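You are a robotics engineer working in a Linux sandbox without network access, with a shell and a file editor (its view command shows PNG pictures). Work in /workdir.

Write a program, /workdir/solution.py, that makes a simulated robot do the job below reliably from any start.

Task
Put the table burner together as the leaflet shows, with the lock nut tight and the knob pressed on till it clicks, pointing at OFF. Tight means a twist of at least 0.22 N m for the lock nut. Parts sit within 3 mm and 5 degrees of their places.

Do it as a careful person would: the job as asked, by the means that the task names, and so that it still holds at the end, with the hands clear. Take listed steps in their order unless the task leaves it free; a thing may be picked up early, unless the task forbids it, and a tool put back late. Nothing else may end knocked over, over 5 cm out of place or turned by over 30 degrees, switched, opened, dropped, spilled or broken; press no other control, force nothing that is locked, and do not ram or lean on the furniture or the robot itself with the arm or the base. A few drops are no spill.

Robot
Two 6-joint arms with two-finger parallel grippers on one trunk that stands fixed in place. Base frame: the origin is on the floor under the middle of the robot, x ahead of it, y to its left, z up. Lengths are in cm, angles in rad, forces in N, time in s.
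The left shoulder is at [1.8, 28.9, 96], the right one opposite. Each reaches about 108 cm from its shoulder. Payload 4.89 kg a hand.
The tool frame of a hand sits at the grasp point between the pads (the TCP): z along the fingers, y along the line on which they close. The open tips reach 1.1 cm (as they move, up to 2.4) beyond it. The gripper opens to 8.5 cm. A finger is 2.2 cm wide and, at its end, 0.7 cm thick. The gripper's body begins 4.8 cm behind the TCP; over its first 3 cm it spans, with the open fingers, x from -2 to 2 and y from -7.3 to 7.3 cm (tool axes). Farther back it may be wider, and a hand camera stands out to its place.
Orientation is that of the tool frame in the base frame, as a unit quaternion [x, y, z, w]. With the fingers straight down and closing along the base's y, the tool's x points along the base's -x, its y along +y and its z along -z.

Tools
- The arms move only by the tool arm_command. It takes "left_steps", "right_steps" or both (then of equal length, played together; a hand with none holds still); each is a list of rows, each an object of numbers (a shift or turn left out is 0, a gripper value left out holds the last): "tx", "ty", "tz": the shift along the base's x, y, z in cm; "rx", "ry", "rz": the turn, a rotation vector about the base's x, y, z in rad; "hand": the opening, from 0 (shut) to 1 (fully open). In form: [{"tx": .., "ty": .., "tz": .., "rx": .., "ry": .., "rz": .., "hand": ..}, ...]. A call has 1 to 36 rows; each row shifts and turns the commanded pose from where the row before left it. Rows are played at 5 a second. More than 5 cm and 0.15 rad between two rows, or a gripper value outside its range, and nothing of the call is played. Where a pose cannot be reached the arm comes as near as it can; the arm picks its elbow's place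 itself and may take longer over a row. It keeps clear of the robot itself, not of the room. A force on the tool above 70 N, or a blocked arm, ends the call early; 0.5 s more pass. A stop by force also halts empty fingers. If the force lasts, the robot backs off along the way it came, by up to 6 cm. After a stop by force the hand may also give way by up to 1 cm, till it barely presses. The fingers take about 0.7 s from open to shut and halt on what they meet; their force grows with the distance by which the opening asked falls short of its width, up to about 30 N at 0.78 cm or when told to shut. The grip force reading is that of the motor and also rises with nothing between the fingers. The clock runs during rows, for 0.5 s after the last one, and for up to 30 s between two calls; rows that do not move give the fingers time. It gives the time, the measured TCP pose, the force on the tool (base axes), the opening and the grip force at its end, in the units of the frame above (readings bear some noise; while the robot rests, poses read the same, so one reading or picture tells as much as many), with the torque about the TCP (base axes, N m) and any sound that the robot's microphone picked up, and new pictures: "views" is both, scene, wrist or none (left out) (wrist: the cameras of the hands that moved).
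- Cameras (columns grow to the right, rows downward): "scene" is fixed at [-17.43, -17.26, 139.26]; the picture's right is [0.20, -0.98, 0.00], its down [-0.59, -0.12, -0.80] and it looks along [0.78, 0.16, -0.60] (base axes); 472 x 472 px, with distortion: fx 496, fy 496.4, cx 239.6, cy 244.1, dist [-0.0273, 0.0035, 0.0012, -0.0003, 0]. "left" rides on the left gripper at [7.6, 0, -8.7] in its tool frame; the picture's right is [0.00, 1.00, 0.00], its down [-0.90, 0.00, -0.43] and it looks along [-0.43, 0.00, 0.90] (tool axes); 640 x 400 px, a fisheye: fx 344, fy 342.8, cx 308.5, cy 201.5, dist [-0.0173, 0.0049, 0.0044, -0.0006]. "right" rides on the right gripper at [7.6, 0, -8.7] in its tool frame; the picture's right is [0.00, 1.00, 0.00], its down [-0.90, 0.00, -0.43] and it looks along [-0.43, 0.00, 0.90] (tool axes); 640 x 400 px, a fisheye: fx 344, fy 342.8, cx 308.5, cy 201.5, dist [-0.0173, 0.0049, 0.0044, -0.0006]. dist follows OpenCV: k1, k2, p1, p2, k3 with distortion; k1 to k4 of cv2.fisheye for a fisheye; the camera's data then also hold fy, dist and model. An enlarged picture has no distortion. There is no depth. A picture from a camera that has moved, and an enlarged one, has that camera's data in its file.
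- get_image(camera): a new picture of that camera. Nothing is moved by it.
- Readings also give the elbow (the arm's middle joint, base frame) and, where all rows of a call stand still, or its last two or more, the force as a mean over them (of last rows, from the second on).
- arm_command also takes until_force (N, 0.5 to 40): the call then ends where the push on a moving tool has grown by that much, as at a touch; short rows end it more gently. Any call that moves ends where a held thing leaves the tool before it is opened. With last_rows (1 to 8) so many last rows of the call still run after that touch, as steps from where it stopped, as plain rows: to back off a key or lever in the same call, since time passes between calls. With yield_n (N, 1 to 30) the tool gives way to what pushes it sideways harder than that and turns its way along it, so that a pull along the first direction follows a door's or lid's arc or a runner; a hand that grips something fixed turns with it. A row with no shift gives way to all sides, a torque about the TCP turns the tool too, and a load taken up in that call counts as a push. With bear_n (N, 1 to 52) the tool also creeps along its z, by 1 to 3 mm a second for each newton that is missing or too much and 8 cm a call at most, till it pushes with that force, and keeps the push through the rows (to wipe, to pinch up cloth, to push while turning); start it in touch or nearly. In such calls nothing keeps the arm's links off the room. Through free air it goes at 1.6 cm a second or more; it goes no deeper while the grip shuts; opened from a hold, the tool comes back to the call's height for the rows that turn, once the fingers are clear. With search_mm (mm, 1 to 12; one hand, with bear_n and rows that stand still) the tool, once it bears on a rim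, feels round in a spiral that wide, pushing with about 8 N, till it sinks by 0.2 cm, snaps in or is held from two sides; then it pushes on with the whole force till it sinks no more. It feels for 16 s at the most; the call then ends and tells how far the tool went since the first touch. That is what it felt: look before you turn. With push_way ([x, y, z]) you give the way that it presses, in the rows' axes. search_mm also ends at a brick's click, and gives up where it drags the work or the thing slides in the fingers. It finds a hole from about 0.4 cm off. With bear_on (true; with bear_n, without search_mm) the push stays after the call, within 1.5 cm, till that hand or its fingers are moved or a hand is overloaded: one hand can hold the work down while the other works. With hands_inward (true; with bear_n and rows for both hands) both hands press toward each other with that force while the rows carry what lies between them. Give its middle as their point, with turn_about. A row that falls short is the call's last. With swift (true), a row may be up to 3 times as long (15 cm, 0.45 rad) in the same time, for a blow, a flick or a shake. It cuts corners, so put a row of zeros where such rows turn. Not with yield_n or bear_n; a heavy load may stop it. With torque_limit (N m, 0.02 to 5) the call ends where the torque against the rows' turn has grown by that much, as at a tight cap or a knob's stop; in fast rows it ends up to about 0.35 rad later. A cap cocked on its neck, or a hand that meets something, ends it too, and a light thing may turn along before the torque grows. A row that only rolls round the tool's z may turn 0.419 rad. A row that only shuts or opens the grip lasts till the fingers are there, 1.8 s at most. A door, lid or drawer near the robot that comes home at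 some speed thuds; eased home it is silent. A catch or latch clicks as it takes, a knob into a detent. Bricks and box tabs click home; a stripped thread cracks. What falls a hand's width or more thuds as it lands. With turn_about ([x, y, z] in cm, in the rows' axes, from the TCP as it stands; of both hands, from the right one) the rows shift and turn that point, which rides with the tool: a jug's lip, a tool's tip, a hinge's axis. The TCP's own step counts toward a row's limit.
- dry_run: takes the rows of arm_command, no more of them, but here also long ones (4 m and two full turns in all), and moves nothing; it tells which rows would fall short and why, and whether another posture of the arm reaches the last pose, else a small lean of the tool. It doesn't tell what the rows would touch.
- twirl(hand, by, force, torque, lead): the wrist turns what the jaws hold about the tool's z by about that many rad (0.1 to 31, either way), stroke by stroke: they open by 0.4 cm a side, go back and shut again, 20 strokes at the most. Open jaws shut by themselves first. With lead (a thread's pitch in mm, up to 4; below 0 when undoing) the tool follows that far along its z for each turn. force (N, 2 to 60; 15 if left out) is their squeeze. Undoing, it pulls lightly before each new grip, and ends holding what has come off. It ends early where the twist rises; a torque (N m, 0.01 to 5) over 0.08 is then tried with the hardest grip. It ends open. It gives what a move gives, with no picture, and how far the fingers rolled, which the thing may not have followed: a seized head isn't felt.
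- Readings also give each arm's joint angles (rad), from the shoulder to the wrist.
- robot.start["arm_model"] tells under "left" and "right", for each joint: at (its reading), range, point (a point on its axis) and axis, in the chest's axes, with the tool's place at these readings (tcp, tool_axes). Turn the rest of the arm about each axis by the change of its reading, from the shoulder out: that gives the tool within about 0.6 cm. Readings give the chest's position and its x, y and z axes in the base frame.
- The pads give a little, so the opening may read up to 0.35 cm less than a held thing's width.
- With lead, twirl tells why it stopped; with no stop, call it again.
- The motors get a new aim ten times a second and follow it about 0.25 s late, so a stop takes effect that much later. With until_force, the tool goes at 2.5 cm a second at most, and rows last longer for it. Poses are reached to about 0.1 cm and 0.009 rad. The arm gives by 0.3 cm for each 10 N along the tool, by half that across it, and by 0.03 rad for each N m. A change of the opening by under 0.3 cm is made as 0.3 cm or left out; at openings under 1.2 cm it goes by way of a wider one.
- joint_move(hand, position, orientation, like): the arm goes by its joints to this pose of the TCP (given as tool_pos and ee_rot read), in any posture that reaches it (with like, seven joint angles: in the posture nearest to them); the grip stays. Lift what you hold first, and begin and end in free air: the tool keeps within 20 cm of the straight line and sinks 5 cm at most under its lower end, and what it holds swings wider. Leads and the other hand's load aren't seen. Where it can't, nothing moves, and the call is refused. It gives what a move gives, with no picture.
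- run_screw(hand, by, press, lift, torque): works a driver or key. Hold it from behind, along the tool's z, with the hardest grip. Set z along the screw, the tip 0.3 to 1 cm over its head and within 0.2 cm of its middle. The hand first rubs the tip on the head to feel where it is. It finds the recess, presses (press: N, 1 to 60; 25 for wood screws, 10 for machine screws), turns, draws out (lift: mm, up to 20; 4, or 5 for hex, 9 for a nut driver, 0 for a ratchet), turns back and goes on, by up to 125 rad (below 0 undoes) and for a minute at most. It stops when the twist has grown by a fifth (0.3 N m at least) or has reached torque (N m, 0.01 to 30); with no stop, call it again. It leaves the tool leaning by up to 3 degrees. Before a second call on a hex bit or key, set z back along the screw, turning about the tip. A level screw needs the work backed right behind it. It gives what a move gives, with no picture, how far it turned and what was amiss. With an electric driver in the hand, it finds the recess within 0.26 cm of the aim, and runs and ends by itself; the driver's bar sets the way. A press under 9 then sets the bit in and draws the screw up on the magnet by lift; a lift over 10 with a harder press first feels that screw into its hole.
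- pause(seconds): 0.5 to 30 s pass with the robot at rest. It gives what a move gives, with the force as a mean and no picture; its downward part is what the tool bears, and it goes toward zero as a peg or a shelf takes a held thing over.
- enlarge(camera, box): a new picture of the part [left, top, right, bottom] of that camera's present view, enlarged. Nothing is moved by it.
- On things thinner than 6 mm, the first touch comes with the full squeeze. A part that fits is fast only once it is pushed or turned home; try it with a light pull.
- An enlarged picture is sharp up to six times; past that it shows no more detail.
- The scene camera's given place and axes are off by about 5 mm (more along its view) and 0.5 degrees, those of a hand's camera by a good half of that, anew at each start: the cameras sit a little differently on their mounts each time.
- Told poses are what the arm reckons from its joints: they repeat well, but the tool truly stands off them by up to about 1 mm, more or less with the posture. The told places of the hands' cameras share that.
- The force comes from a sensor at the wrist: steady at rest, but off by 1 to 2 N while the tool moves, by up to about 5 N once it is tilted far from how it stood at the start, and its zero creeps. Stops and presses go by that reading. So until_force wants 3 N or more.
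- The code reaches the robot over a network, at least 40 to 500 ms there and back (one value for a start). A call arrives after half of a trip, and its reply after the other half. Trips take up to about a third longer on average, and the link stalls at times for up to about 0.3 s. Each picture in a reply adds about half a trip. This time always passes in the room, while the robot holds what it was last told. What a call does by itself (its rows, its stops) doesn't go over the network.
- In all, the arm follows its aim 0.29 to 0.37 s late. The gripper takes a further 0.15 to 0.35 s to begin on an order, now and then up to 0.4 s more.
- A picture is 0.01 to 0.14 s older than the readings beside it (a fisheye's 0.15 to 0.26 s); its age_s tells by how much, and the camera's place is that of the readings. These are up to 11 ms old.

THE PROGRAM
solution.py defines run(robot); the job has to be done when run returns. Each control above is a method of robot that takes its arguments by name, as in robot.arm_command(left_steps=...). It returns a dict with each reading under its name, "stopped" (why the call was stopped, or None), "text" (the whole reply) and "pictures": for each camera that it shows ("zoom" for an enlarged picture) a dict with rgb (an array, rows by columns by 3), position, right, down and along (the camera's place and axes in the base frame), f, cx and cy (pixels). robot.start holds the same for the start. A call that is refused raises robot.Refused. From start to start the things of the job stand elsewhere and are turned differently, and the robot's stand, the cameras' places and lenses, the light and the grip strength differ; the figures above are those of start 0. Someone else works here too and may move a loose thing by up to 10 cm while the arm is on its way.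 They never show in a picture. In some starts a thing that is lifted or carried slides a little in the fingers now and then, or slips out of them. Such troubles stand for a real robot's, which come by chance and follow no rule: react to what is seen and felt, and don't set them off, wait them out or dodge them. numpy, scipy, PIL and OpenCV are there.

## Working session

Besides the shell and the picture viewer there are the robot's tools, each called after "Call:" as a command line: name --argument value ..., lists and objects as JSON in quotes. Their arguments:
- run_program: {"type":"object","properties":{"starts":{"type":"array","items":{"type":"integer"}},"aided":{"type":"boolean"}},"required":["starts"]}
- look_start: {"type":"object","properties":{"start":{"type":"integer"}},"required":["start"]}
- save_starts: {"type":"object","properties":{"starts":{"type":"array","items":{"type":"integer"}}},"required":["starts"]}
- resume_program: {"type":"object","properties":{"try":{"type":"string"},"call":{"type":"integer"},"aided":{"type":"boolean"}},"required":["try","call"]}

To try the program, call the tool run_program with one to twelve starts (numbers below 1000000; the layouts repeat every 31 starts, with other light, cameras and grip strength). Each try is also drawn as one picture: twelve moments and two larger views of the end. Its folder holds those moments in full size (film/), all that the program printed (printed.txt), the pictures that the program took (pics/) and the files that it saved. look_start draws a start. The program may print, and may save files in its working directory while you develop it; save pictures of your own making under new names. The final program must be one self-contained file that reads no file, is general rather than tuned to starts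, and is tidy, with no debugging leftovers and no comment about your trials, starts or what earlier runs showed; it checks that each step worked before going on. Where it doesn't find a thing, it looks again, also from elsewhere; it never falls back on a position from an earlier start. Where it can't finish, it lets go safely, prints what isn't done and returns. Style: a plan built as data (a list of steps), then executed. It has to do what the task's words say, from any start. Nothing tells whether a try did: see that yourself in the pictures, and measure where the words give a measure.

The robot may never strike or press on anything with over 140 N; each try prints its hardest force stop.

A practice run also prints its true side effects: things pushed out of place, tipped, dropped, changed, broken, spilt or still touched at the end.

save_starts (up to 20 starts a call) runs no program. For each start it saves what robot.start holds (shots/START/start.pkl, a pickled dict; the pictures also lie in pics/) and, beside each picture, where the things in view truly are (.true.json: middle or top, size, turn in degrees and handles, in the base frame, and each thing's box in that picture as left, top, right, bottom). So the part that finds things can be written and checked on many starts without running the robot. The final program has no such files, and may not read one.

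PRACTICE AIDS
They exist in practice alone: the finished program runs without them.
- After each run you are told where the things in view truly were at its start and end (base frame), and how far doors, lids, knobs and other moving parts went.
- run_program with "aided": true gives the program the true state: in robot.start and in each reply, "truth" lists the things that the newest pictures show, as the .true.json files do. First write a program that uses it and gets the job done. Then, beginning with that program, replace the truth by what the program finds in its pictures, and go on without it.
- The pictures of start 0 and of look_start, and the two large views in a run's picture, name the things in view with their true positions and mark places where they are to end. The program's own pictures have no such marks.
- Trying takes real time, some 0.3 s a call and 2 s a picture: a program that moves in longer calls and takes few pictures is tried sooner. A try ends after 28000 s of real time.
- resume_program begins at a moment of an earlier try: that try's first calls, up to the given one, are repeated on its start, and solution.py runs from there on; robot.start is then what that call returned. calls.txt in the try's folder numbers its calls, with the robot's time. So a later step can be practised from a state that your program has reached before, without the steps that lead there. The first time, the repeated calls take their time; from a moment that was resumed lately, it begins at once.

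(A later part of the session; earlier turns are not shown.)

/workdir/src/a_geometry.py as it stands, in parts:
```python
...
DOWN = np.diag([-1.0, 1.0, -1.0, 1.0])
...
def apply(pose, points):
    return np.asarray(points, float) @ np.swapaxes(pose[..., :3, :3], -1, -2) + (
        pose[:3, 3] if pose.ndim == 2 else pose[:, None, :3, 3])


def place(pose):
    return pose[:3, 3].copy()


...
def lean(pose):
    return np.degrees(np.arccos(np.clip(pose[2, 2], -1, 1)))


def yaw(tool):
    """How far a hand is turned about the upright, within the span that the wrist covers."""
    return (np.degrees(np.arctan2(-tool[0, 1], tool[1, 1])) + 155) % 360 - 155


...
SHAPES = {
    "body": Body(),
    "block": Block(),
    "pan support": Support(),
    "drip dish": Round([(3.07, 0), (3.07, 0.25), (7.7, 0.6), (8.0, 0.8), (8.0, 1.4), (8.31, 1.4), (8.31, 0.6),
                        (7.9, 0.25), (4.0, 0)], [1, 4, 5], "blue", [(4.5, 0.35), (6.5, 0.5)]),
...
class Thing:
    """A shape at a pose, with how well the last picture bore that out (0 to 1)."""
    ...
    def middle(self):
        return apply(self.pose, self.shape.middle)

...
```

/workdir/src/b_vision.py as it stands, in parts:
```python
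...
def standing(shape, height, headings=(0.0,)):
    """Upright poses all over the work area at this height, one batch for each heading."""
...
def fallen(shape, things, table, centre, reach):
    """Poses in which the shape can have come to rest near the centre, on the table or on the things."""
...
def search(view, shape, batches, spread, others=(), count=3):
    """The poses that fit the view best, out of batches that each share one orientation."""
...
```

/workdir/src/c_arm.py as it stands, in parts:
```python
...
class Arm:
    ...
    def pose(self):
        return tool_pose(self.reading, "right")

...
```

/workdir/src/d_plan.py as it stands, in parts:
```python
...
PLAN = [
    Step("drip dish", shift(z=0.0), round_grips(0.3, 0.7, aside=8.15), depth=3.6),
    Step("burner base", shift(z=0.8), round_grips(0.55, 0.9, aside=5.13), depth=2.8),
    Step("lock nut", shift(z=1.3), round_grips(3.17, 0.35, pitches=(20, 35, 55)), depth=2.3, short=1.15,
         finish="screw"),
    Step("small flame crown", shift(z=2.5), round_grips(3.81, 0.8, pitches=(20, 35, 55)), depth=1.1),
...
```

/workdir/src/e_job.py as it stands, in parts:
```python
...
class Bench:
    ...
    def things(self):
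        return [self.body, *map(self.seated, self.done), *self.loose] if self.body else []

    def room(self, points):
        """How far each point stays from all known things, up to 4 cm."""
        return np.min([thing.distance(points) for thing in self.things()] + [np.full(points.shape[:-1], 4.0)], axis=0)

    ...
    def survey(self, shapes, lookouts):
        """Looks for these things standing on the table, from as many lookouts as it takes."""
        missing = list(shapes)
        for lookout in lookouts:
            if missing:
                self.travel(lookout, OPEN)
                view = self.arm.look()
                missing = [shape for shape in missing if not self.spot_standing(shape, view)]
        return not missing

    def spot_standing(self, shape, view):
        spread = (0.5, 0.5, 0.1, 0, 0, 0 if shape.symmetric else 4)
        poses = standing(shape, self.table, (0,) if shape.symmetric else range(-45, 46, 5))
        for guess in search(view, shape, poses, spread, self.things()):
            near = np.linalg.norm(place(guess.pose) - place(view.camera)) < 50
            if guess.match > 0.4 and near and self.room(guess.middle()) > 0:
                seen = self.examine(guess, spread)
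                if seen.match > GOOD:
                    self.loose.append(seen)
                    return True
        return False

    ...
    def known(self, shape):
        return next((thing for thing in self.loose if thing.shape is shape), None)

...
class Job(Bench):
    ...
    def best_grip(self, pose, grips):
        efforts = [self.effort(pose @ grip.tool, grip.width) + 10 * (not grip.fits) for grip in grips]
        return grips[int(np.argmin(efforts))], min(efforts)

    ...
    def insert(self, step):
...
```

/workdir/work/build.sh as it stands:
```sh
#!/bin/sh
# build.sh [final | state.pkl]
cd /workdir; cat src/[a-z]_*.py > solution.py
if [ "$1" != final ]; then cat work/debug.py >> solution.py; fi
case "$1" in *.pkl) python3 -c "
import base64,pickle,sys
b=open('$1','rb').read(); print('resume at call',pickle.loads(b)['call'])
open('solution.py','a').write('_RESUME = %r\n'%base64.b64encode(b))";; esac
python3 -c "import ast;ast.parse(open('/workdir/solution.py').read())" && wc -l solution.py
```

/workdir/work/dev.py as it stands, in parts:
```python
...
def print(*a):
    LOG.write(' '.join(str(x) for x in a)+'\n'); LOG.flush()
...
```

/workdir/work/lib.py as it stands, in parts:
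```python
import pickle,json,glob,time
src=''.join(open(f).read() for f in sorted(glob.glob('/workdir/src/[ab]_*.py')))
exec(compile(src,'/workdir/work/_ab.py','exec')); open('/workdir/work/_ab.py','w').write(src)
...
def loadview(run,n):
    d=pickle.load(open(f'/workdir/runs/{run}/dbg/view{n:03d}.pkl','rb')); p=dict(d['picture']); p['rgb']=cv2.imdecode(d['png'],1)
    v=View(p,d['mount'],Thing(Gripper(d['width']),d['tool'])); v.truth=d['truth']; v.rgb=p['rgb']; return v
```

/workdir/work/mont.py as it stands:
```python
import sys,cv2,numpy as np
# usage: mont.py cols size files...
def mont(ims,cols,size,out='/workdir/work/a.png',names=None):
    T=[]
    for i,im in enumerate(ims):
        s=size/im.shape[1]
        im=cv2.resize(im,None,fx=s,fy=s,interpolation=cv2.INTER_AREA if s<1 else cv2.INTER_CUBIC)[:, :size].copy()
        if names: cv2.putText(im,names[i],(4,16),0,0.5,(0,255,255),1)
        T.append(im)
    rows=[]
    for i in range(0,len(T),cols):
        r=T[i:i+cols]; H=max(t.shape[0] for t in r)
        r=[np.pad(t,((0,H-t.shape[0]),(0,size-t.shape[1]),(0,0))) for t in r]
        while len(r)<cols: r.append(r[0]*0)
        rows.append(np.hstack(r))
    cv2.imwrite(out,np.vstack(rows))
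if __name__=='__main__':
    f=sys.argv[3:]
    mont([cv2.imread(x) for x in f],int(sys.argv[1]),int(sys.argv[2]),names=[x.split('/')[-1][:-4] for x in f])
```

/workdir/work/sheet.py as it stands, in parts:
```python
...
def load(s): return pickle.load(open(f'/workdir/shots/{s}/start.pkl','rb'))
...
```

```bash
cd /workdir && sed -i "s#/workdir/src/\[ab\]_\*.py#/workdir/src/[a-z]_*.py#" work/lib.py && cat >> work/lib.py <<'E'
def note(*a): print(*a)
un=lambda p: Thing(SHAPES[p[0]],p[1],p[2])
def nm(shape): return next(k for k,v in SHAPES.items() if v is shape)
E
cat > work/t_off.py <<'E'
import sys; sys.path.insert(0,'/workdir/work')
from lib import *
import re
for run in ['010_start0','010_start22']:
    st=pickle.load(open(f'/workdir/runs/{run}/dbg/state00.pkl','rb'))
    job=Job.__new__(Job); job.body=un(st['body']); job.done=[]; job.hold=None
    job.loose=[un(v) for v in st['loose'].values()]+[un(v) for v in st['supports']][::-1]
    for step in PLAN:
        t=job.known(step.shape); job.loose.remove(t); t0=time.time()
        g,e=job.best_grip(t.pose,step.grips); tool=t.pose@g.tool
        print(step.part,len(step.grips),len(step.shape.skin),place(t.pose),'tool',place(tool),'yaw %.0f tilt %.0f'%(yaw(tool),lean(tool@DOWN)),g.fits,'effort %.2f'%e,'%.1fs'%(time.time()-t0))
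        job.done.append(step)
    # survey
    job.done=[]; job.loose=[]
    ns=[int(m) for m in re.findall(r'\[(\d+) \d+s\] search',open(f'/workdir/runs/{run}/log.txt').read())]
    for n in sorted(set(ns))[:3]:
        v=loadview(run,n)
        for name,shape in SHAPES.items():
            if name=='pan support' or (name=='body')!=(n==ns[0]): continue
            t0=time.time()
            r=search(v,shape,standing(shape,80 if name=='body' else job.table,(0,) if shape.symmetric else range(-30,31,5)),(0.5,0.5,0.1,0,0,0 if shape.symmetric else 4),[] if name=='body' else job.things())
            tr=[t['centre'] for t in v.truth if t['name'].endswith(name)]
            print(n,name,[(place(t.pose)[:2].round(1).tolist(),round(t.match,2)) for t in r],tr,'%.1fs'%(time.time()-t0))
for shape in [SHAPES['pan support'],SHAPES['drip dish'],SHAPES['gas knob']]:
    t0=time.time(); job.done=PLAN[:7]; n=sum(len(b) for b in fallen(shape,job.things(),job.table,np.array([66,-5,0]),13)); print(n,time.time()-t0)
E
python3 work/t_off.py
```

```text
drip dish 48 820 [31.51  1.64 73.96] tool [31.51 -6.51 77.06] yaw 0 tilt 0 True effort 0.21 0.1s
burner base 48 491 [ 30.98 -15.11  73.81] tool [30.98 -9.98 77.12] yaw 0 tilt 0 True effort 0.13 0.1s
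lock nut 168 168 [ 40.41 -11.69  73.8 ] tool [ 40.41 -11.69  76.49] yaw 0 tilt 0 True effort 0.30 0.2s
small flame crown 168 254 [ 71.95 -20.87  73.93] tool [ 71.95 -20.87  77.  ] yaw 0 tilt 0 True effort 1.22 0.2s
small enamel disc 120 192 [ 80.34 -21.72  73.94] tool [ 80.34 -21.72  76.77] yaw 0 tilt 0 True effort 1.31 0.2s
large flame crown 240 427 [75.38  6.6  74.  ] tool [75.38  2.1  77.5 ] yaw 0 tilt 0 True effort 1.07 0.3s
enamel ring 240 452 [76.99 -8.73 73.92] tool [76.99 -4.48 77.08] yaw 0 tilt 0 True effort 0.42 0.4s
gas knob 168 189 [ 40.12 -19.66  73.94] tool [ 40.12 -19.66  77.18] yaw -2 tilt 0 True effort 1.13 0.2s
pan support 50 118 [88.1  10.12 74.58] tool [88.22 10.12 81.99] yaw -1 tilt 24 True effort 4.30 0.0s
pan support 50 118 [87.99  5.72 74.58] tool [88.27  5.72 81.97] yaw -1 tilt 16 True effort 3.06 0.0s
pan support 50 118 [87.89  1.32 74.58] tool [88.25  1.32 81.94] yaw -1 tilt 12 True effort 2.22 0.0s
pan support 50 118 [87.78 -3.07 74.58] tool [88.14 -3.08 81.94] yaw -1 tilt 12 True effort 1.78 0.0s
3 body [([55.9, -8.7], 0.91), ([82.3, 27.1], 0.14)] [[55.9, -10.0, 78.8]] 1.2s
15 block [([18.6, -34.3], 0.49), ([18.5, -30.7], 0.42), ([18.6, -32.3], 0.4)] [] 0.9s
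15 drip dish [([31.4, 1.6], 0.77), ([31.4, 1.6], 0.77), ([31.4, 1.6], 0.76)] [[31.6, 1.5, 74.7]] 0.3s
15 burner base [([30.9, -15.1], 0.9), ([30.9, -15.1], 0.88), ([75.1, 6.5], 0.35)] [[31.0, -15.2, 75.0]] 1.3s
15 lock nut [([40.2, -11.8], 0.94), ([77.8, -27.2], 0.3)] [[40.4, -11.8, 74.6]] 0.2s
15 small flame crown [([77.0, 5.6], 0.55), ([76.2, 8.1], 0.5), ([70.5, 6.4], 0.47)] [[72.0, -21.0, 75.0]] 0.2s
15 small enamel disc [([79.7, -21.6], 0.81), ([53.7, -18.2], 0.0), ([52.8, -0.8], 0.0)] [[80.4, -21.8, 74.7]] 0.7s
15 large flame crown [([75.2, 6.5], 0.89), ([75.1, 6.5], 0.89), ([75.2, 6.5], 0.87)] [[75.5, 6.5, 75.0]] 0.2s
15 enamel ring [([76.7, -8.7], 0.82), ([30.5, -14.6], 0.23), ([68.7, 23.8], 0.0)] [[77.0, -8.8, 74.7]] 0.5s
15 gas knob [([40.0, -19.7], 0.83), ([52.8, -0.8], 0.0), ([70.2, 0.4], 0.0)] [[40.2, -19.8, 75.1]] 0.5s
16 block [] [] 0.2s
16 drip dish [([31.5, 1.6], 0.96), ([31.5, 1.6], 0.96), ([31.5, 1.6], 0.7)] [[31.6, 1.5, 74.7]] 0.5s
16 burner base [([33.9, 0.4], 0.11), ([33.3, -0.5], 0.11), ([29.1, 3.3], 0.07)] [[31.0, -15.2, 75.0]] 0.4s
16 lock nut [] [[40.4, -11.8, 74.6]] 0.1s
16 small flame crown [] [[72.0, -21.0, 75.0]] 0.1s
16 small enamel disc [] [[80.4, -21.8, 74.7]] 0.1s
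16 large flame crown [] [[75.5, 6.5, 75.0]] 0.1s
16 enamel ring [] [[77.0, -8.8, 74.7]] 0.1s
16 gas knob [] [[40.2, -19.8, 75.1]] 0.1s
drip dish 48 820 [32.32  2.56 73.93] tool [32.32 -5.59 77.03] yaw 0 tilt 0 True effort 0.18 0.1s
burner base 48 491 [ 29.45 -17.28  73.86] tool [ 29.45 -12.15  77.17] yaw 0 tilt 0 True effort 0.84 0.1s
lock nut 168 168 [ 40.98 -14.56  73.79] tool [ 40.98 -14.56  76.48] yaw 0 tilt 0 True effort 1.08 0.2s
small flame crown 168 254 [ 74.46 -22.31  73.96] tool [ 74.46 -22.31  77.03] yaw 0 tilt 0 True effort 1.85 0.2s
small enamel disc 120 192 [ 80.23 -20.48  73.95] tool [ 80.23 -20.48  76.77] yaw 0 tilt 0 True effort 1.67 0.2s
large flame crown 240 427 [78.39  6.48 73.97] tool [78.39  1.98 77.48] yaw 0 tilt 0 True effort 0.58 0.3s
enamel ring 240 452 [77.5  -9.31 73.96] tool [77.5  -5.06 77.12] yaw 0 tilt 0 True effort 0.13 0.3s
gas knob 168 189 [ 39.16 -21.11  73.95] tool [ 39.16 -21.11  77.18] yaw -1 tilt 0 True effort 1.75 0.1s
pan support 50 118 [88.81 -4.59 74.47] tool [89.17 -4.61 81.82] yaw -3 tilt 12 True effort 1.34 0.0s
pan support 50 118 [88.55 -8.98 74.47] tool [88.91 -9.   81.82] yaw -3 tilt 12 True effort 1.78 0.0s
pan support 50 118 [ 88.3  -13.37  74.47] tool [ 88.66 -13.39  81.82] yaw -3 tilt 12 True effort 2.22 0.0s
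pan support 50 118 [ 88.05 -17.77  74.47] tool [ 88.41 -17.79  81.82] yaw -3 tilt 12 True effort 2.66 0.0s
3 body [([57.0, -3.9], 0.89), ([57.0, -3.9], 0.88)] [[57.0, -5.0, 78.8]] 1.0s
15 block [([18.5, -34.5], 0.35), ([19.3, -30.9], 0.32), ([42.0, -34.4], 0.24)] [] 1.0s
15 drip dish [([32.2, 2.5], 0.72), ([32.2, 2.5], 0.72), ([32.2, 2.5], 0.71)] [[32.3, 2.5, 74.7]] 0.3s
15 burner base [([29.4, -17.3], 0.88), ([28.9, -16.6], 0.58), ([76.6, -9.5], 0.35)] [[29.5, -17.3, 75.0]] 1.4s
15 lock nut [([40.8, -14.6], 0.94), ([78.2, -27.8], 0.3)] [[40.9, -14.5, 74.6]] 0.1s
15 small flame crown [([74.4, -22.5], 0.53), ([79.5, 7.6], 0.48), ([64.5, -2.6], 0.0)] [[74.5, -22.3, 75.0]] 0.2s
15 small enamel disc [([79.8, -20.6], 0.79), ([54.3, -11.9], 0.0), ([72.0, -12.5], 0.0)] [[80.3, -20.5, 74.7]] 0.6s
15 large flame crown [([78.4, 6.2], 0.76), ([75.2, 5.8], 0.51)] [[78.3, 6.5, 75.0]] 0.2s
15 enamel ring [([77.4, -9.5], 0.84), ([77.1, -9.5], 0.82), ([29.1, -16.7], 0.23)] [[77.5, -9.3, 74.7]] 0.5s
15 gas knob [([39.1, -21.2], 0.82), ([72.7, -12.1], 0.23), ([55.2, 5.8], 0.0)] [[39.2, -21.1, 75.1]] 0.5s
16 block [] [] 0.2s
16 drip dish [([32.3, 2.6], 0.95), ([32.3, 2.6], 0.95), ([32.3, 2.6], 0.74)] [[32.3, 2.5, 74.7]] 0.6s
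16 burner base [([33.3, -0.1], 0.12), ([32.4, 5.2], 0.11), ([29.7, 3.9], 0.08)] [[29.5, -17.3, 75.0]] 0.3s
16 lock nut [] [[40.9, -14.5, 74.6]] 0.1s
16 small flame crown [] [[74.5, -22.3, 75.0]] 0.1s
16 small enamel disc [] [[80.3, -20.5, 74.7]] 0.1s
16 large flame crown [] [[78.3, 6.5, 75.0]] 0.1s
16 enamel ring [] [[77.5, -9.3, 74.7]] 0.1s
16 gas knob [] [[39.2, -21.1, 75.1]] 0.1s
9868175 15.220818758010864
267985 3.77878475189209
963071 0.8861918449401855
```

```bash
cd /workdir && python3 - <<'E'
s=open('src/e_job.py').read()
s=s.replace("        missing = list(shapes)\n","        missing = sorted(shapes, key=lambda shape: -shape.radius)\n")
s=s.replace("and self.room(guess.middle()) > 0:","and self.room(apply(guess.pose, shape.face)).min() > 0:")
open('src/e_job.py','w').write(s)
E
work/build.sh
cat > work/sum.py <<'E'
import sys,glob,re
for d in sorted(glob.glob(f'/workdir/runs/{sys.argv[1]}_*'),key=lambda d:int(d.split('start')[1])):
    print('##',d.split('/')[-1]); out=[]
    for l in open(d+'/log.txt'):
        l=l.rstrip()
        if '==== STEP' in l: out.append('\n '+l.split(']')[0]+'] '+l.split('STEP ')[1][:14]+':')
        elif '] gap' in l: out.append(' g'+l.split()[-1])
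        elif '] confirm' in l: out.append(' c['+re.sub(r'\s+',' ',l.split('[')[2]))
        elif 'TROUBLE' in l: out.append(' !!'+l.split(']')[0][1:]+l.split('TROUBLE')[1][:75]+'!!')
        elif 'Error' in l or 'END' in l or 'DROP' in l: out.append(' '+l[:150])
    t=''.join(out)
    if len(sys.argv)>2: t='\n'.join(x for x in t.split('\n') if '!!' in x or 'Error' in x or 'END' in x or 'DROP' in x or x.count(' c[')>1)
    print(t)
E
```

```text
1406 solution.py
```

Call:
run_program --starts '[6,8]' --aided true

```text
start 6: the program ran to its end; ended at 826 s after 283 calls; force stops 0; side effects: gr support2 is still touched; picture: runs/014_start6/film.png
truly, at the start (base frame, cm): burner body middle [55.5, -4.5, 78.8], turned -1.0 degrees; pan support middle [89.9, -10.4, 78.1], turned 173.0 degrees; pan support middle [90.4, -6.1, 78.1], turned 173.0 degrees; pan support middle [91.0, -1.7, 78.1], turned 173.0 degrees; pan support middle [91.5, 2.7, 78.1], turned 173.0 degrees; drip dish middle [32.3, 3.6, 74.7], turned -12.0 degrees; burner base middle [28.0, -18.1, 75.0], turned -5.0 degrees; small flame crown middle [71.3, -20.9, 75.0], turned -19.0 degrees; small enamel disc middle [80.6, -22.0, 74.7], turned 20.0 degrees; large flame crown middle [75.5, 5.7, 75.0], turned -1.0 degrees; enamel ring middle [76.3, -9.9, 74.7], turned -7.0 degrees; lock nut middle [39.6, -14.2, 74.6], turned -6.0 degrees; gas knob middle [39.1, -23.3, 75.1], turned -4.0 degrees; leaflet middle [56.8, 25.8, 87.3], turned -4.0 degrees; tomato pizza slice middle [101.0, -17.0, 74.8], turned 3.0 degrees; drying block middle [89.3, -3.7, 75.2], turned -7.0 degrees
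truly, at the end (base frame, cm): burner body middle [55.4, -4.6, 78.8], turned 0.0 degrees; pan support middle [89.9, -10.4, 78.1], turned 173.0 degrees; pan support middle [90.4, -6.1, 78.1], turned 173.0 degrees; pan support middle [53.4, -5.9, 99.7], turned 180.0 degrees; pan support middle [49.8, 2.4, 83.6], turned 135.0 degrees; drip dish middle [55.4, -3.4, 80.7], turned -10.0 degrees; burner base middle [55.4, -3.3, 81.8], turned -4.0 degrees; small flame crown middle [55.4, -3.3, 83.5], turned -17.0 degrees; small enamel disc middle [55.4, -3.4, 84.6], turned 21.0 degrees; large flame crown middle [55.5, -3.3, 83.1], turned -1.0 degrees; enamel ring middle [55.5, -3.2, 84.3], turned -6.0 degrees; lock nut middle [55.4, -3.3, 81.9], turned -20.0 degrees; gas knob middle [55.3, -16.1, 81.4], turned -1.0 degrees; leaflet middle [56.8, 25.8, 87.3], turned -4.0 degrees
The pan support: it is not seen in its place
The pan support: it does not go into its place
The pan support: it does not go into its place
The pan support: it does not go into its place
The pan support: it does not go into its place
The pan support: it does not go into its place
The pan support: it does not go into its place
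The pan support: it does not go into its place
Not finished: the pan support could not be put on

start 8: the program ran to its end; ended at 718 s after 281 calls; force stops 0; side effects: gr support2 is still touched; picture: runs/014_start8/film.png
truly, at the start (base frame, cm): burner body middle [57.5, -4.8, 78.8], turned 1.0 degrees; pan support middle [90.7, -4.0, 78.1], turned -175.0 degrees; pan support middle [90.3, 0.4, 78.1], turned -175.0 degrees; pan support middle [89.9, 4.8, 78.1], turned -175.0 degrees; pan support middle [89.6, 9.1, 78.1], turned -175.0 degrees; drip dish middle [33.1, 7.5, 74.7], turned 9.0 degrees; burner base middle [30.0, -16.1, 75.0], turned 12.0 degrees; small flame crown middle [74.5, -21.8, 75.0], turned 5.0 degrees; small enamel disc middle [85.9, -21.4, 74.7], turned -28.0 degrees; large flame crown middle [77.3, 6.0, 75.0], turned 6.0 degrees; enamel ring middle [77.3, -9.2, 74.7], turned 0.0 degrees; lock nut middle [42.1, -10.9, 74.6], turned -31.0 degrees; gas knob middle [40.6, -16.9, 75.1], turned 16.0 degrees; leaflet middle [65.5, 25.3, 87.3], turned -2.0 degrees
truly, at the end (base frame, cm): burner body middle [57.6, -4.3, 78.8], turned -2.0 degrees; pan support middle [90.7, -4.0, 78.1], turned -175.0 degrees; pan support middle [90.3, 0.4, 78.1], turned -175.0 degrees; pan support middle [52.6, -5.9, 98.9], turned 180.0 degrees; pan support middle [52.2, 2.8, 83.6], turned 133.0 degrees; drip dish middle [57.6, -3.1, 80.7], turned 7.0 degrees; burner base middle [57.6, -3.1, 81.8], turned 10.0 degrees; small flame crown middle [57.6, -3.1, 83.5], turned 3.0 degrees; small enamel disc middle [57.5, -3.1, 84.6], turned -33.0 degrees; large flame crown middle [57.5, -3.1, 83.1], turned 5.0 degrees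; enamel ring middle [57.4, -3.1, 84.3], turned -2.0 degrees; lock nut middle [57.6, -3.1, 81.9], turned -46.0 degrees; gas knob middle [57.2, -15.9, 81.4], turned -3.0 degrees; leaflet middle [65.5, 25.3, 87.3], turned -2.0 degrees
The pan support: it is not seen in its place
The pan support: it does not go into its place
The pan support: it does not go into its place
The pan support: the burner body had to be looked for again
The pan support: it does not go into its place
The pan support: the burner body had to be looked for again
The pan support: it does not go into its place
The pan support: it does not go into its place
Not finished: the pan support could not be put on
```

```bash
cd /workdir; python3 work/sum.py 014
```

```text
## 014_start6

 [27 50s] 0 drip dish: g-0.06 c[-0.03 -0.04 -0.03 0.04 0.02 -0. ] 0.96
 [45 97s] 1 burner base: g-0.04 c[-0.01 0. -0.03 -0.05 0.03 -0. ] 0.89
 [63 138s] 2 lock nut: g0.86 c[ 0.05 0.01 -0.09 -0.25 -0.13 -0. ] 0.85
 [88 356s] 3 small flame : g-0.01 c[ 0.02 0.06 -0.01 0.03 0.04 -0. ] 0.94
 [106 392s] 4 small enamel: g0.01 c[-0.04 0.01 -0.04 0.09 -0.52 -0. ] 0.79
 [124 429s] 5 large flame : g0.04 c[-0.04 -0.09 0.02 0.01 -0. -0. ] 0.91
 [142 466s] 6 enamel ring: g0.37 c[ 0.07 0.1 -0.07 -0.01 -0.21 -0. ] 0.85
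 [160 504s] 7 gas knob: g0.42 c[ 0.03 0.05 0.03 -0.01 0.07 -0.82] 0.89
 [184 552s] 8 pan support: g-0.05 c[ 0.17 0.35 -0.3 1.94 1.74 -0.08] 0.67 c[-0.18 0.23 -0.24 0.91 3.56 0.98] 0.65 !!204 596s it is not seen in its place!! g2.64 g2.62 !!220 646s it does not go into its place!! g2.60 g1.90 !!230 674s it does not go into its place!! g2.44 g2.07 !!240 702s it does not go into its place!! g2.33 g2.02 !!250 733s it does not go into its place!! g2.47 g2.00 !!260 766s it does not go into its place!! g2.40 g1.99 !!270 790s it does not go into its place!! g2.51 g1.91 !!280 821s it does not go into its place!! [283 826s] END
## 014_start8

 [30 55s] 0 drip dish: g-0.08 c[ 0.05 -0.03 -0.05 0.07 0.03 0. ] 0.97
 [48 90s] 1 burner base: g-0.02 c[ 0. 0.01 -0.04 0.03 0. 0. ] 0.90
 [66 124s] 2 lock nut: g0.86 c[ 0.08 0.02 -0.11 -0.41 -0.64 0. ] 0.87
 [91 330s] 3 small flame : g0.03 c[ 0.03 0.05 -0.06 0.06 0.06 0. ] 0.93
 [109 361s] 4 small enamel: g0.00 c[ 0.01 0.01 -0.02 0.09 -0.5 0. ] 0.77
 [127 393s] 5 large flame : g-0.02 c[ 0.03 -0.01 -0.01 0.05 -0.04 0. ] 0.93
 [145 425s] 6 enamel ring: g0.31 c[ 0.06 0.07 -0.05 0.04 -0.28 0. ] 0.83
 [163 458s] 7 gas knob: g0.98 g0.13 c[ 0. 0.01 -0.06 0.04 0.04 -1.06] 0.93
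 [188 507s] 8 pan support: g0.01 c[ 0.07 0.23 -0.35 0.28 3.13 -0.15] 0.66 c[-0.16 0.28 -0.24 1.05 3.24 0.85] 0.62 !!208 546s it is not seen in its place!! g2.99 g2.56 !!224 590s it does not go into its place!! g2.71 g2.39 !!234 620s it does not go into its place!! !!241 629s the burner body had to be looked for again!! g2.00 g1.94 !!251 654s it does not go into its place!! !!258 663s the burner body had to be looked for again!! g2.18 g1.82 !!268 690s it does not go into its place!! g2.00 g1.83 !!278 713s it does not go into its place!! [281 718s] END
```

```bash
cd /workdir && python3 work/mont.py 4 320 runs/014_start6/dbg/{183_gas_knob,190_body,196_pan_support,202_pan_support,204_pan_support}.jpg runs/014_start8/dbg/{206,208}_pan_support.jpg runs/014_start8/dbg/*_body.jpg 2>&1 | tail -2; ls runs/014_start6/dbg | grep -v view | sed -n '60,110p' | tr '\n' ' '; sed -n '/STEP 7/,/^\[207/p' runs/014_start6/log.txt | cut -c1-250; grep -h "track body" runs/014_start[68]/log.txt | awk '{print $1, $(NF-15), $(NF-14),$(NF-13),$(NF-12)}' | tr '\n' ';'
```

```text
           ^^^^^^^^
AttributeError: 'NoneType' object has no attribute 'shape'
186_pan_support.jpg 191_pan_support.jpg 193_body.jpg 194_pan_support.jpg 196_pan_support.jpg 202_pan_support.jpg 204_pan_support.jpg 207_pan_support.jpg 212_pan_support.jpg 214_body.jpg 215_pan_support.jpg 217_pan_support.jpg 222_pan_support.jpg 224_body.jpg 225_pan_support.jpg 227_pan_support.jpg 232_pan_support.jpg 234_body.jpg 235_pan_support.jpg 237_pan_support.jpg 242_pan_support.jpg 244_body.jpg 245_pan_support.jpg 247_pan_support.jpg 252_pan_support.jpg 254_body.jpg 255_pan_support.jpg 257_pan_support.jpg 262_pan_support.jpg 264_body.jpg 265_pan_support.jpg 267_pan_support.jpg 272_pan_support.jpg 274_body.jpg 275_pan_support.jpg 277_pan_support.jpg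 state00.pkl state01.pkl state02.pkl state03.pkl state04.pkl state05.pkl state06.pkl state07.pkl state08.pkl tracks.pkl [160 504s] ==== STEP 7 gas knob
[161 510s]     arm_command 13  [4.63] [39.12, -23.36, 81.7] F [0.7, -0.1, 0.3] M [0.02, 0.08, 0.02] w 4.63 0.00 
[162 510s] track gas knob at [ 39.07 -23.29  74.  ] lean 0.0 head -4.0 change [0.05 0.03 0.02 0.   0.   0.  ] match 0.88 colour 0.94 0.6s ('TRUE', [39.1, -23.3, 75.1], [74.0, 76.3], -4.0, 0)
[163 512s]     arm_command 3   [39.06, -23.26, 79.24] F [0.9, 0.1, -0.1] M [0.0, 0.11, 0.03] w 4.63 0.10 
[164 514s]     arm_command 6 {'until_force': 5.0}  [39.0, -23.3, 77.26] F [0.4, -0.1, 0.2] M [0.02, 0.03, 0.03] w 4.63 0.00 
[165 516s]     arm_command 2  [0.0] [39.01, -23.31, 77.26] F [0.3, 0.1, 0.1] M [-0.01, 0.02, 0.02] w 3.24 29.00 
[166 518s]     arm_command 7   [38.98, -23.32, 80.21] F [0.6, -0.4, -0.9] M [0.07, 0.05, 0.0] w 3.24 28.80 
[167 518s] track gas knob at [ 39.02 -23.35  76.96] lean 0.0 head -3.8 change [-0.01 -0.06  0.01 -0.01  0.02 -0.  ] match 0.88 colour 0.33 0.5s ('TRUE', [39.0, -23.3, 78.1], [77.0, 79.3], -4.0, 0)
[168 523s]     arm_command 11   [55.27, -16.11, 86.72] F [0.1, -0.7, -0.1] M [0.1, 0.0, 0.01] w 3.24 29.30 
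[169 523s] track body at [55.6  -3.33 80.01] lean 0.1 head -1.4 change [ 0.03  0.    0.    0.   -0.   -0.01] match 0.92 colour 1.00 0.6s ('TRUE', [55.5, -4.5, 78.8], [74.0, 83.6], -1.0, 0)
[170 523s] track gas knob at [ 55.31 -16.17  83.46] lean 0.1 head -1.1 change [-0.01 -0.02 -0.01  0.04  0.03 -0.  ] match 0.84 colour 0.22 0.5s ('TRUE', [55.3, -16.1, 84.6], [83.4, 85.8], -2.0, 0)
[171 526s]     arm_command 4   [55.25, -16.13, 85.5] F [0.7, 0.1, 0.1] M [-0.01, 0.07, 0.03] w 3.24 28.50 
[172 526s] track gas knob at [ 55.31 -16.16  82.27] lean 0.1 head -1.4 change [ 0.02  0.03  0.03  0.03 -0.02  0.  ] match 0.85 colour 0.22 0.5s ('TRUE', [55.3, -16.1, 83.4], [82.2, 84.6], -1.0, 0)
[173 529s]     arm_command 3 {'until_force': 5.0}  [55.24, -16.08, 84.97] F [0.2, -0.6, -0.2] M [0.08, 0.01, 0.02] w 3.24 29.30 
[174 531s]     arm_command 8 {'until_force': 5.0}  [55.23, -16.1, 83.86] F [0.4, -0.3, 0.2] M [0.08, 0.02, 0.02] w 3.24 28.40 stopped in row 6 (right hand): the force on the tool changed by as much as was asked; the commanded pose now lies on the row
[174 531s] gap 0.42
[175 533s]     arm_command 2  [4.23] [55.23, -16.09, 83.89] F [0.2, -0.6, 0.3] M [0.1, 0.0, 0.02] w 4.24 0.10 
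[176 535s]     arm_command 7   [55.2, -16.14, 87.95] F [0.9, -0.7, -0.3] M [0.11, 0.09, 0.0] w 4.24 0.10 
[177 538s]     arm_command 7  [0.0] [55.23, -16.17, 87.89] F [0.2, -0.2, 0.0] M [0.03, -0.01, 0.01] w 0.00 23.30 
[178 540s]     arm_command 3   [55.26, -16.17, 85.73] F [0.6, -0.2, 0.3] M [0.04, 0.05, 0.02] w 0.00 23.50 
[179 544s]     arm_command 18 {'until_force': 24.0}  [55.3, -16.21, 84.89] F [0.4, -0.4, 1.3] M [0.1, 0.11, 0.03] w 0.00 23.10 heard: snap | stopped in row 15 (right hand): the force on the tool changed by as much as was asked; the commanded pose now
[180 546s]     arm_command 6   [55.21, -16.11, 87.88] F [0.4, -1.0, -0.8] M [0.16, 0.03, 0.01] w 0.00 23.50 
[181 549s]     arm_command 7  [4.63] [55.28, -16.2, 87.89] F [0.6, -0.6, -0.6] M [0.1, 0.06, 0.0] w 4.60 0.10 
[182 549s] track gas knob at [ 55.33 -16.11  80.23] lean 0.0 head -1.3 change [ 0.07  0.04  0.01 -0.05  0.07 -0.  ] match 0.85 colour 0.61 0.5s ('TRUE', [55.3, -16.1, 81.4], [80.2, 82.5], -2.0, 0)
[183 552s]     arm_command 7  [8.53] [52.54, -16.11, 94.42] F [0.4, -1.1, -0.6] M [0.16, 0.02, 0.0] w 8.47 0.20 
[184 552s] track gas knob at [ 55.29 -16.1   80.24] lean 0.1 head -1.3 change [ 0.03  0.05  0.03 -0.01  0.07 -0.  ] match 0.89 colour 0.94 0.6s ('TRUE', [55.3, -16.1, 81.4], [80.2, 82.5], -2.0, 0)
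[184 552s] confirm gas knob [ 0.03  0.05  0.03 -0.01  0.07 -0.82] 0.89
[184 552s] ==== STEP 8 pan support
[185 559s]     arm_command 16  [2.61] [88.31, 3.01, 86.15] F [0.0, -0.8, -0.4] M [0.11, -0.05, 0.03] w 2.56 0.00 
[186 559s] track pan support at [89.05  2.92 74.46] lean 2.8 head -7.1 change [-0.    0.06 -0.01  0.07 -0.2   0.06] match 0.94 colour 1.00 0.6s ('TRUE', [91.5, 2.7, 78.1], [74.3, 82.0], 173.0, 2)
[187 561s]     arm_command 3   [88.89, 2.96, 83.72] F [0.4, -0.9, 0.4] M [0.13, 0.04, 0.03] w 2.56 0.20 
[188 563s]     arm_command 5 {'until_force': 5.0}  [89.39, 2.89, 81.85] F [0.3, -1.1, 0.8] M [0.16, 0.04, 0.05] w 2.56 0.20 
[189 565s]     arm_command 2  [0.0] [89.39, 2.89, 81.84] F [0.2, -0.8, 0.7] M [0.16, 0.02, 0.05] w 1.20 28.90 
[190 567s]     arm_command 7   [89.42, 2.82, 84.83] F [0.7, -1.1, -2.4] M [0.16, 0.03, 0.04] w 1.20 28.90 
[191 567s] track pan support at [89.1   2.84 77.48] lean 2.5 head -7.2 change [ 0.03 -0.01  0.03  0.09 -0.26 -0.09] match 0.93 colour 1.00 0.5s ('TRUE', [91.5, 2.6, 81.1], [77.3, 84.9], 173.0, 3)
[192 574s]     arm_command 22   [48.42, 4.36, 91.17] F [0.8, -0.6, -1.6] M [0.12, 0.06, 0.0] w 1.20 29.60 
[193 574s] track body at [55.52 -3.34 80.01] lean 0.1 head -1.3 change [-0.05 -0.01  0.    0.   -0.    0.02] match 0.88 colour 1.00 0.6s ('TRUE', [55.5, -4.5, 78.8], [74.0, 83.6], -1.0, 0)
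[194 574s] track pan support at [48.43  4.35 83.82] lean 0.3 head -46.4 change [ 0.03  0.02  0.01  0.03 -0.12  0.21] match 0.93 colour 1.00 0.6s ('TRUE', [50.0, 2.8, 87.6], [83.8, 91.3], 134.0, 0)
[195 578s]     arm_command 4   [48.26, 4.29, 89.99] F [0.9, -0.9, -1.4] M [0.16, 0.08, -0.02] w 1.20 28.60 
[196 578s] track pan support at [48.28  4.23 82.6 ] lean 0.1 head -46.5 change [-0.    0.01 -0.04  0.06  0.25 -0.08] match 0.84 colour 1.00 0.6s ('TRUE', [49.8, 2.6, 86.3], [82.6, 90.0], 134.0, 0)
[197 580s]     arm_command 3 {'until_force': 5.0}  [48.36, 4.34, 89.45] F [1.1, -0.9, -1.8] M [0.15, 0.09, -0.01] w 1.20 28.70 
[198 583s]     arm_command 9 {'until_force': 5.0}  [48.32, 4.31, 87.34] F [1.7, -1.6, -2.3] M [0.18, 0.13, 0.0] w 1.20 29.00 stopped in row 9 (right hand): the force on the tool changed by as much as was asked; the commanded pose now lies on the row'
[198 583s] gap -0.05
[199 585s]     arm_command 2  [2.21] [48.32, 4.3, 87.36] F [1.6, -1.2, -0.1] M [0.19, 0.16, -0.02] w 2.23 0.00 
[200 587s]     arm_command 7   [47.43, 5.21, 91.2] F [1.1, -1.4, -0.9] M [0.18, 0.06, -0.01] w 2.23 0.10 
[201 592s]     arm_command 13  [8.53] [47.62, 3.22, 96.05] F [0.9, -0.7, -0.2] M [0.11, 0.11, 0.01] w 8.52 0.00 
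[202 592s] track pan support at [48.69  4.38 79.71] lean 2.7 head -46.4 change [ 0.19  0.35 -0.29  1.94 -0.76 -0.04] match 0.67 colour 0.92 0.6s ('TRUE', [50.0, 2.5, 83.6], [79.8, 87.5], 134.0, 3)
[202 592s] confirm pan support [ 0.17  0.35 -0.3   1.94  1.74 -0.08] 0.67
[203 596s]     arm_command 13  [8.53] [48.45, 1.64, 96.1] F [0.3, -0.2, 0.0] M [0.04, 0.02, 0.02] w 8.52 0.20 
[204 596s] track pan support at [48.36  4.55 79.77] lean 3.7 head -45.3 change [-0.17  0.23 -0.25  0.89  1.06  0.99] match 0.65 colour 0.92 0.7s ('TRUE', [50.0, 2.5, 83.6], [79.8, 87.5], 134.0, 3)
[204 596s] confirm pan support [-0.18  0.23 -0.24  0.91  3.56  0.98] 0.65
[204 596s] TROUBLE it is not seen in its place
[205 599s]     arm_command 4   [48.42, 1.64, 99.1] F [1.0, -0.2, -0.1] M [0.05, 0.12, 0.02] w 8.52 0.20 
[206 604s]     arm_command 16  [2.61] [88.19, -1.52, 86.26] F [1.2, -0.9, -0.5] M [0.14, 0.12, 0.03] w 2.64 0.10 
[207 604s] track pan support at [88.52 -1.43 74.44] lean 3.1 head -7.2 change [ 0.03  0.08 -0.03  0.13  0.09 -0.02] match 0.93 colour 1.00 0.6s ('TRUE', [91.0, -1.7, 78.1], [74.3, 82.0], 173.0, 3)
[14 0.09 -0.17 0.02] match;[14 0.1 -0. ] match;[14 0.24 -0.06 -0.04] match;[14 -0. -0.26 -0.06] match;[14 -0.15 -0.12 -0.03] match;[14 0.18 -0.13 0.02] match;[36 -0. 0. ] match;[54 0. -0. 0.01] match;[72 0. -0. 0.03] match;[97 0. -0. 0.01] match;[115 0. -0. 0.03] match;[133 -0. -0. ] match;[151 0. -0. -0.08] match;[169 0. -0. -0.01] match;[193 0. -0. 0.02] match;[214 0. -0. 0.01] match;[224 0. -0. 0.44] match;[234 0. -0. 0.46] match;[244 0. -0. 0.48] match;[254 0. -0. 0.47] match;[264 0. -0. 0.49] match;[274 0. -0. 0.49] match;[14 -0.22 0.13 -0.09] match;[14 -0.15 -0.02 -0.04] match;[14 -0.16 0.04 0.03] match;[14 -0.08 0.08 0.04] match;[14 -0.05 0.09 0.03] match;[14 -0.14 -0.02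 -0.03] match;[39 -0. 0. 0.04] match;[57 -0. 0. 0.03] match;[75 -0. 0. 0.01] match;[100 -0. 0. 0.02] match;[118 0. 0. ] match;[136 0. 0. ] match;[154 -0. 0. -0.02] match;[172 -0. 0. -0.02] match;[197 0. 0. ] match;[218 0. -0. ] match;[228 -0. 0. 0.28] match;[238 0. 0.7 ] match;[241 0. 0. -0.01] match;[245 -0. 0. 0.71] match;[255 -0. 0. -1.02] match;[258 0. 0. 0.02] match;[262 0. 0. -0.02] match;[272 0. 0. -0.08] match;
```

```bash
cd /workdir && python3 work/mont.py 4 400 runs/014_start6/dbg/{202,204}_pan_support.jpg runs/014_start8/dbg/{206,208}_pan_support.jpg; grep -h "track body" runs/014_start[68]/log.txt | sed 's/.*change//' | sed 's/colour.*//' | tr -s ' ' | sed -n '7,22p;29,46p' | tr '\n' ';'; grep -n -A12 "STEP 7" runs/014_start8/log.txt >/dev/null; sed -n '/STEP 7/,/STEP 8/p' runs/014_start8/log.txt | sed -n '13,24p' | cut -c1-250
```

```text
 [-0. 0.02 0. 0. -0. 0. ] match 0.92 ; [-0.06 -0.01 0. 0. -0. 0.01] match 0.93 ; [-0.04 -0.02 0. 0. -0. 0.03] match 0.92 ; [-0.05 0.01 0. 0. -0. 0.01] match 0.94 ; [-0.04 0. 0. 0. -0. 0.03] match 0.92 ; [-0.04 0.02 0. 0. -0. -0. ] match 0.94 ; [-0.03 -0.02 0. 0. -0. -0.08] match 0.91 ; [ 0.03 0. 0. 0. -0. -0.01] match 0.92 ; [-0.05 -0.01 0. 0. -0. 0.02] match 0.88 ; [-0.09 0.02 0. 0. -0. 0.01] match 0.81 ; [-0.2 -0.06 0. 0. -0. 0.44] match 0.82 ; [-0.17 -0.05 0. 0. -0. 0.46] match 0.81 ; [-0.2 -0.05 0. 0. -0. 0.48] match 0.79 ; [-0.19 -0.05 0. 0. -0. 0.47] match 0.78 ; [-0.22 -0.04 0. 0. -0. 0.49] match 0.80 ; [-0.21 -0.07 0. 0. -0. 0.49] match 0.80 ; [-0.03 -0.01 0. -0. 0. 0.04] match 0.93 ; [-0.03 0. 0. -0. 0. 0.03] match 0.95 ; [-0.06 -0.01 0. -0. 0. 0.01] match 0.93 ; [-0.03 -0.01 -0. -0. 0. 0.02] match 0.94 ; [-0.03 -0.02 0. -0. 0. 0. ] match 0.92 ; [-0.04 -0.03 0. -0. 0. 0. ] match 0.91 ; [-0.04 -0.06 0. -0. 0. -0.02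] match 0.91 ; [-0.01 -0.01 0. -0. 0. -0.02] match 0.92 ; [-0.05 0.01 0. -0. 0. 0. ] match 0.88 ; [-0.06 -0.01 0. -0. 0. -0. ] match 0.79 ; [-0.08 -0.05 0. -0. 0. 0.28] match 0.80 ; [-0.25 -0.08 0. -0. 0. 0.7 ] match 0.81 ; [ 0.03 0.04 0. 0. 0. -0.01] match 0.88 ; [-0.23 -0.04 0. -0. 0. 0.71] match 0.83 ; [-0.03 0.29 0. -0. 0. -1.02] match 0.83 ; [0.02 0.05 0. 0. 0. 0.02] match 0.90 ; [-0.06 0.03 0. 0. 0. -0.02] match 0.81 ; [-0.05 0.04 0. 0. 0. -0.08] match 0.83 ;[175 478s] track gas knob at [ 57.56 -16.34  82.23] lean 0.1 head 0.5 change [-0.02 -0.04  0.04 -0.05  0.03  0.  ] match 0.89 colour 0.39 0.6s ('TRUE', [57.6, -16.3, 83.4], [82.2, 84.5], -2.0, 0)
[176 480s]     arm_command 3 {'until_force': 5.0}  [57.49, -16.43, 84.98] F [-0.2, 0.9, 0.7] M [-0.12, 0.0, -0.03] w 3.25 30.30 
[177 481s]     arm_command 8 {'until_force': 5.0}  [57.57, -16.44, 84.38] F [0.2, 1.7, -0.7] M [-0.1, 0.01, -0.05] w 3.25 29.40 stopped in row 4 (right hand): the force on the tool changed by as much as was asked; the commanded pose now lies on the r
[177 481s] gap 0.98
[178 488s]     arm_command 2 {'bear_n': 10, 'search_mm': 4, 'push_way': [0, 0, -1]}  [57.49, -16.39, 83.53] F [0.3, 0.1, 2.1] M [-0.04, 0.08, -0.04] w 3.25 29.90 the right tool went since the first touch: [-0.12, 0.03, 0.02] | stopped in row 2 (right
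[178 488s] gap after search 0.13
[179 489s]     arm_command 2  [4.23] [57.49, -16.39, 83.54] F [0.3, 0.2, 0.5] M [-0.04, 0.07, -0.04] w 4.23 0.00 
[180 491s]     arm_command 6   [57.39, -16.4, 87.5] F [0.1, -0.1, 0.1] M [0.02, 0.03, -0.03] w 4.23 0.00 
[181 494s]     arm_command 7  [0.0] [57.58, -16.34, 87.94] F [0.0, 0.1, 0.8] M [0.0, 0.02, -0.03] w 0.00 24.00 
[182 495s]     arm_command 3   [57.48, -16.42, 85.74] F [-0.1, 0.9, 0.7] M [-0.11, -0.02, -0.02] w 0.00 24.30 
[183 499s]     arm_command 18 {'until_force': 24.0}  [57.5, -16.41, 84.88] F [0.5, 0.7, 1.6] M [-0.05, -0.02, -0.03] w 0.00 19.60 heard: snap | stopped in row 15 (right hand): the force on the tool changed by as much as was asked; the commanded pose 
[184 501s]     arm_command 6   [57.49, -16.36, 87.88] F [0.4, 0.7, -0.2] M [-0.08, 0.07, -0.03] w 0.00 24.20 
```

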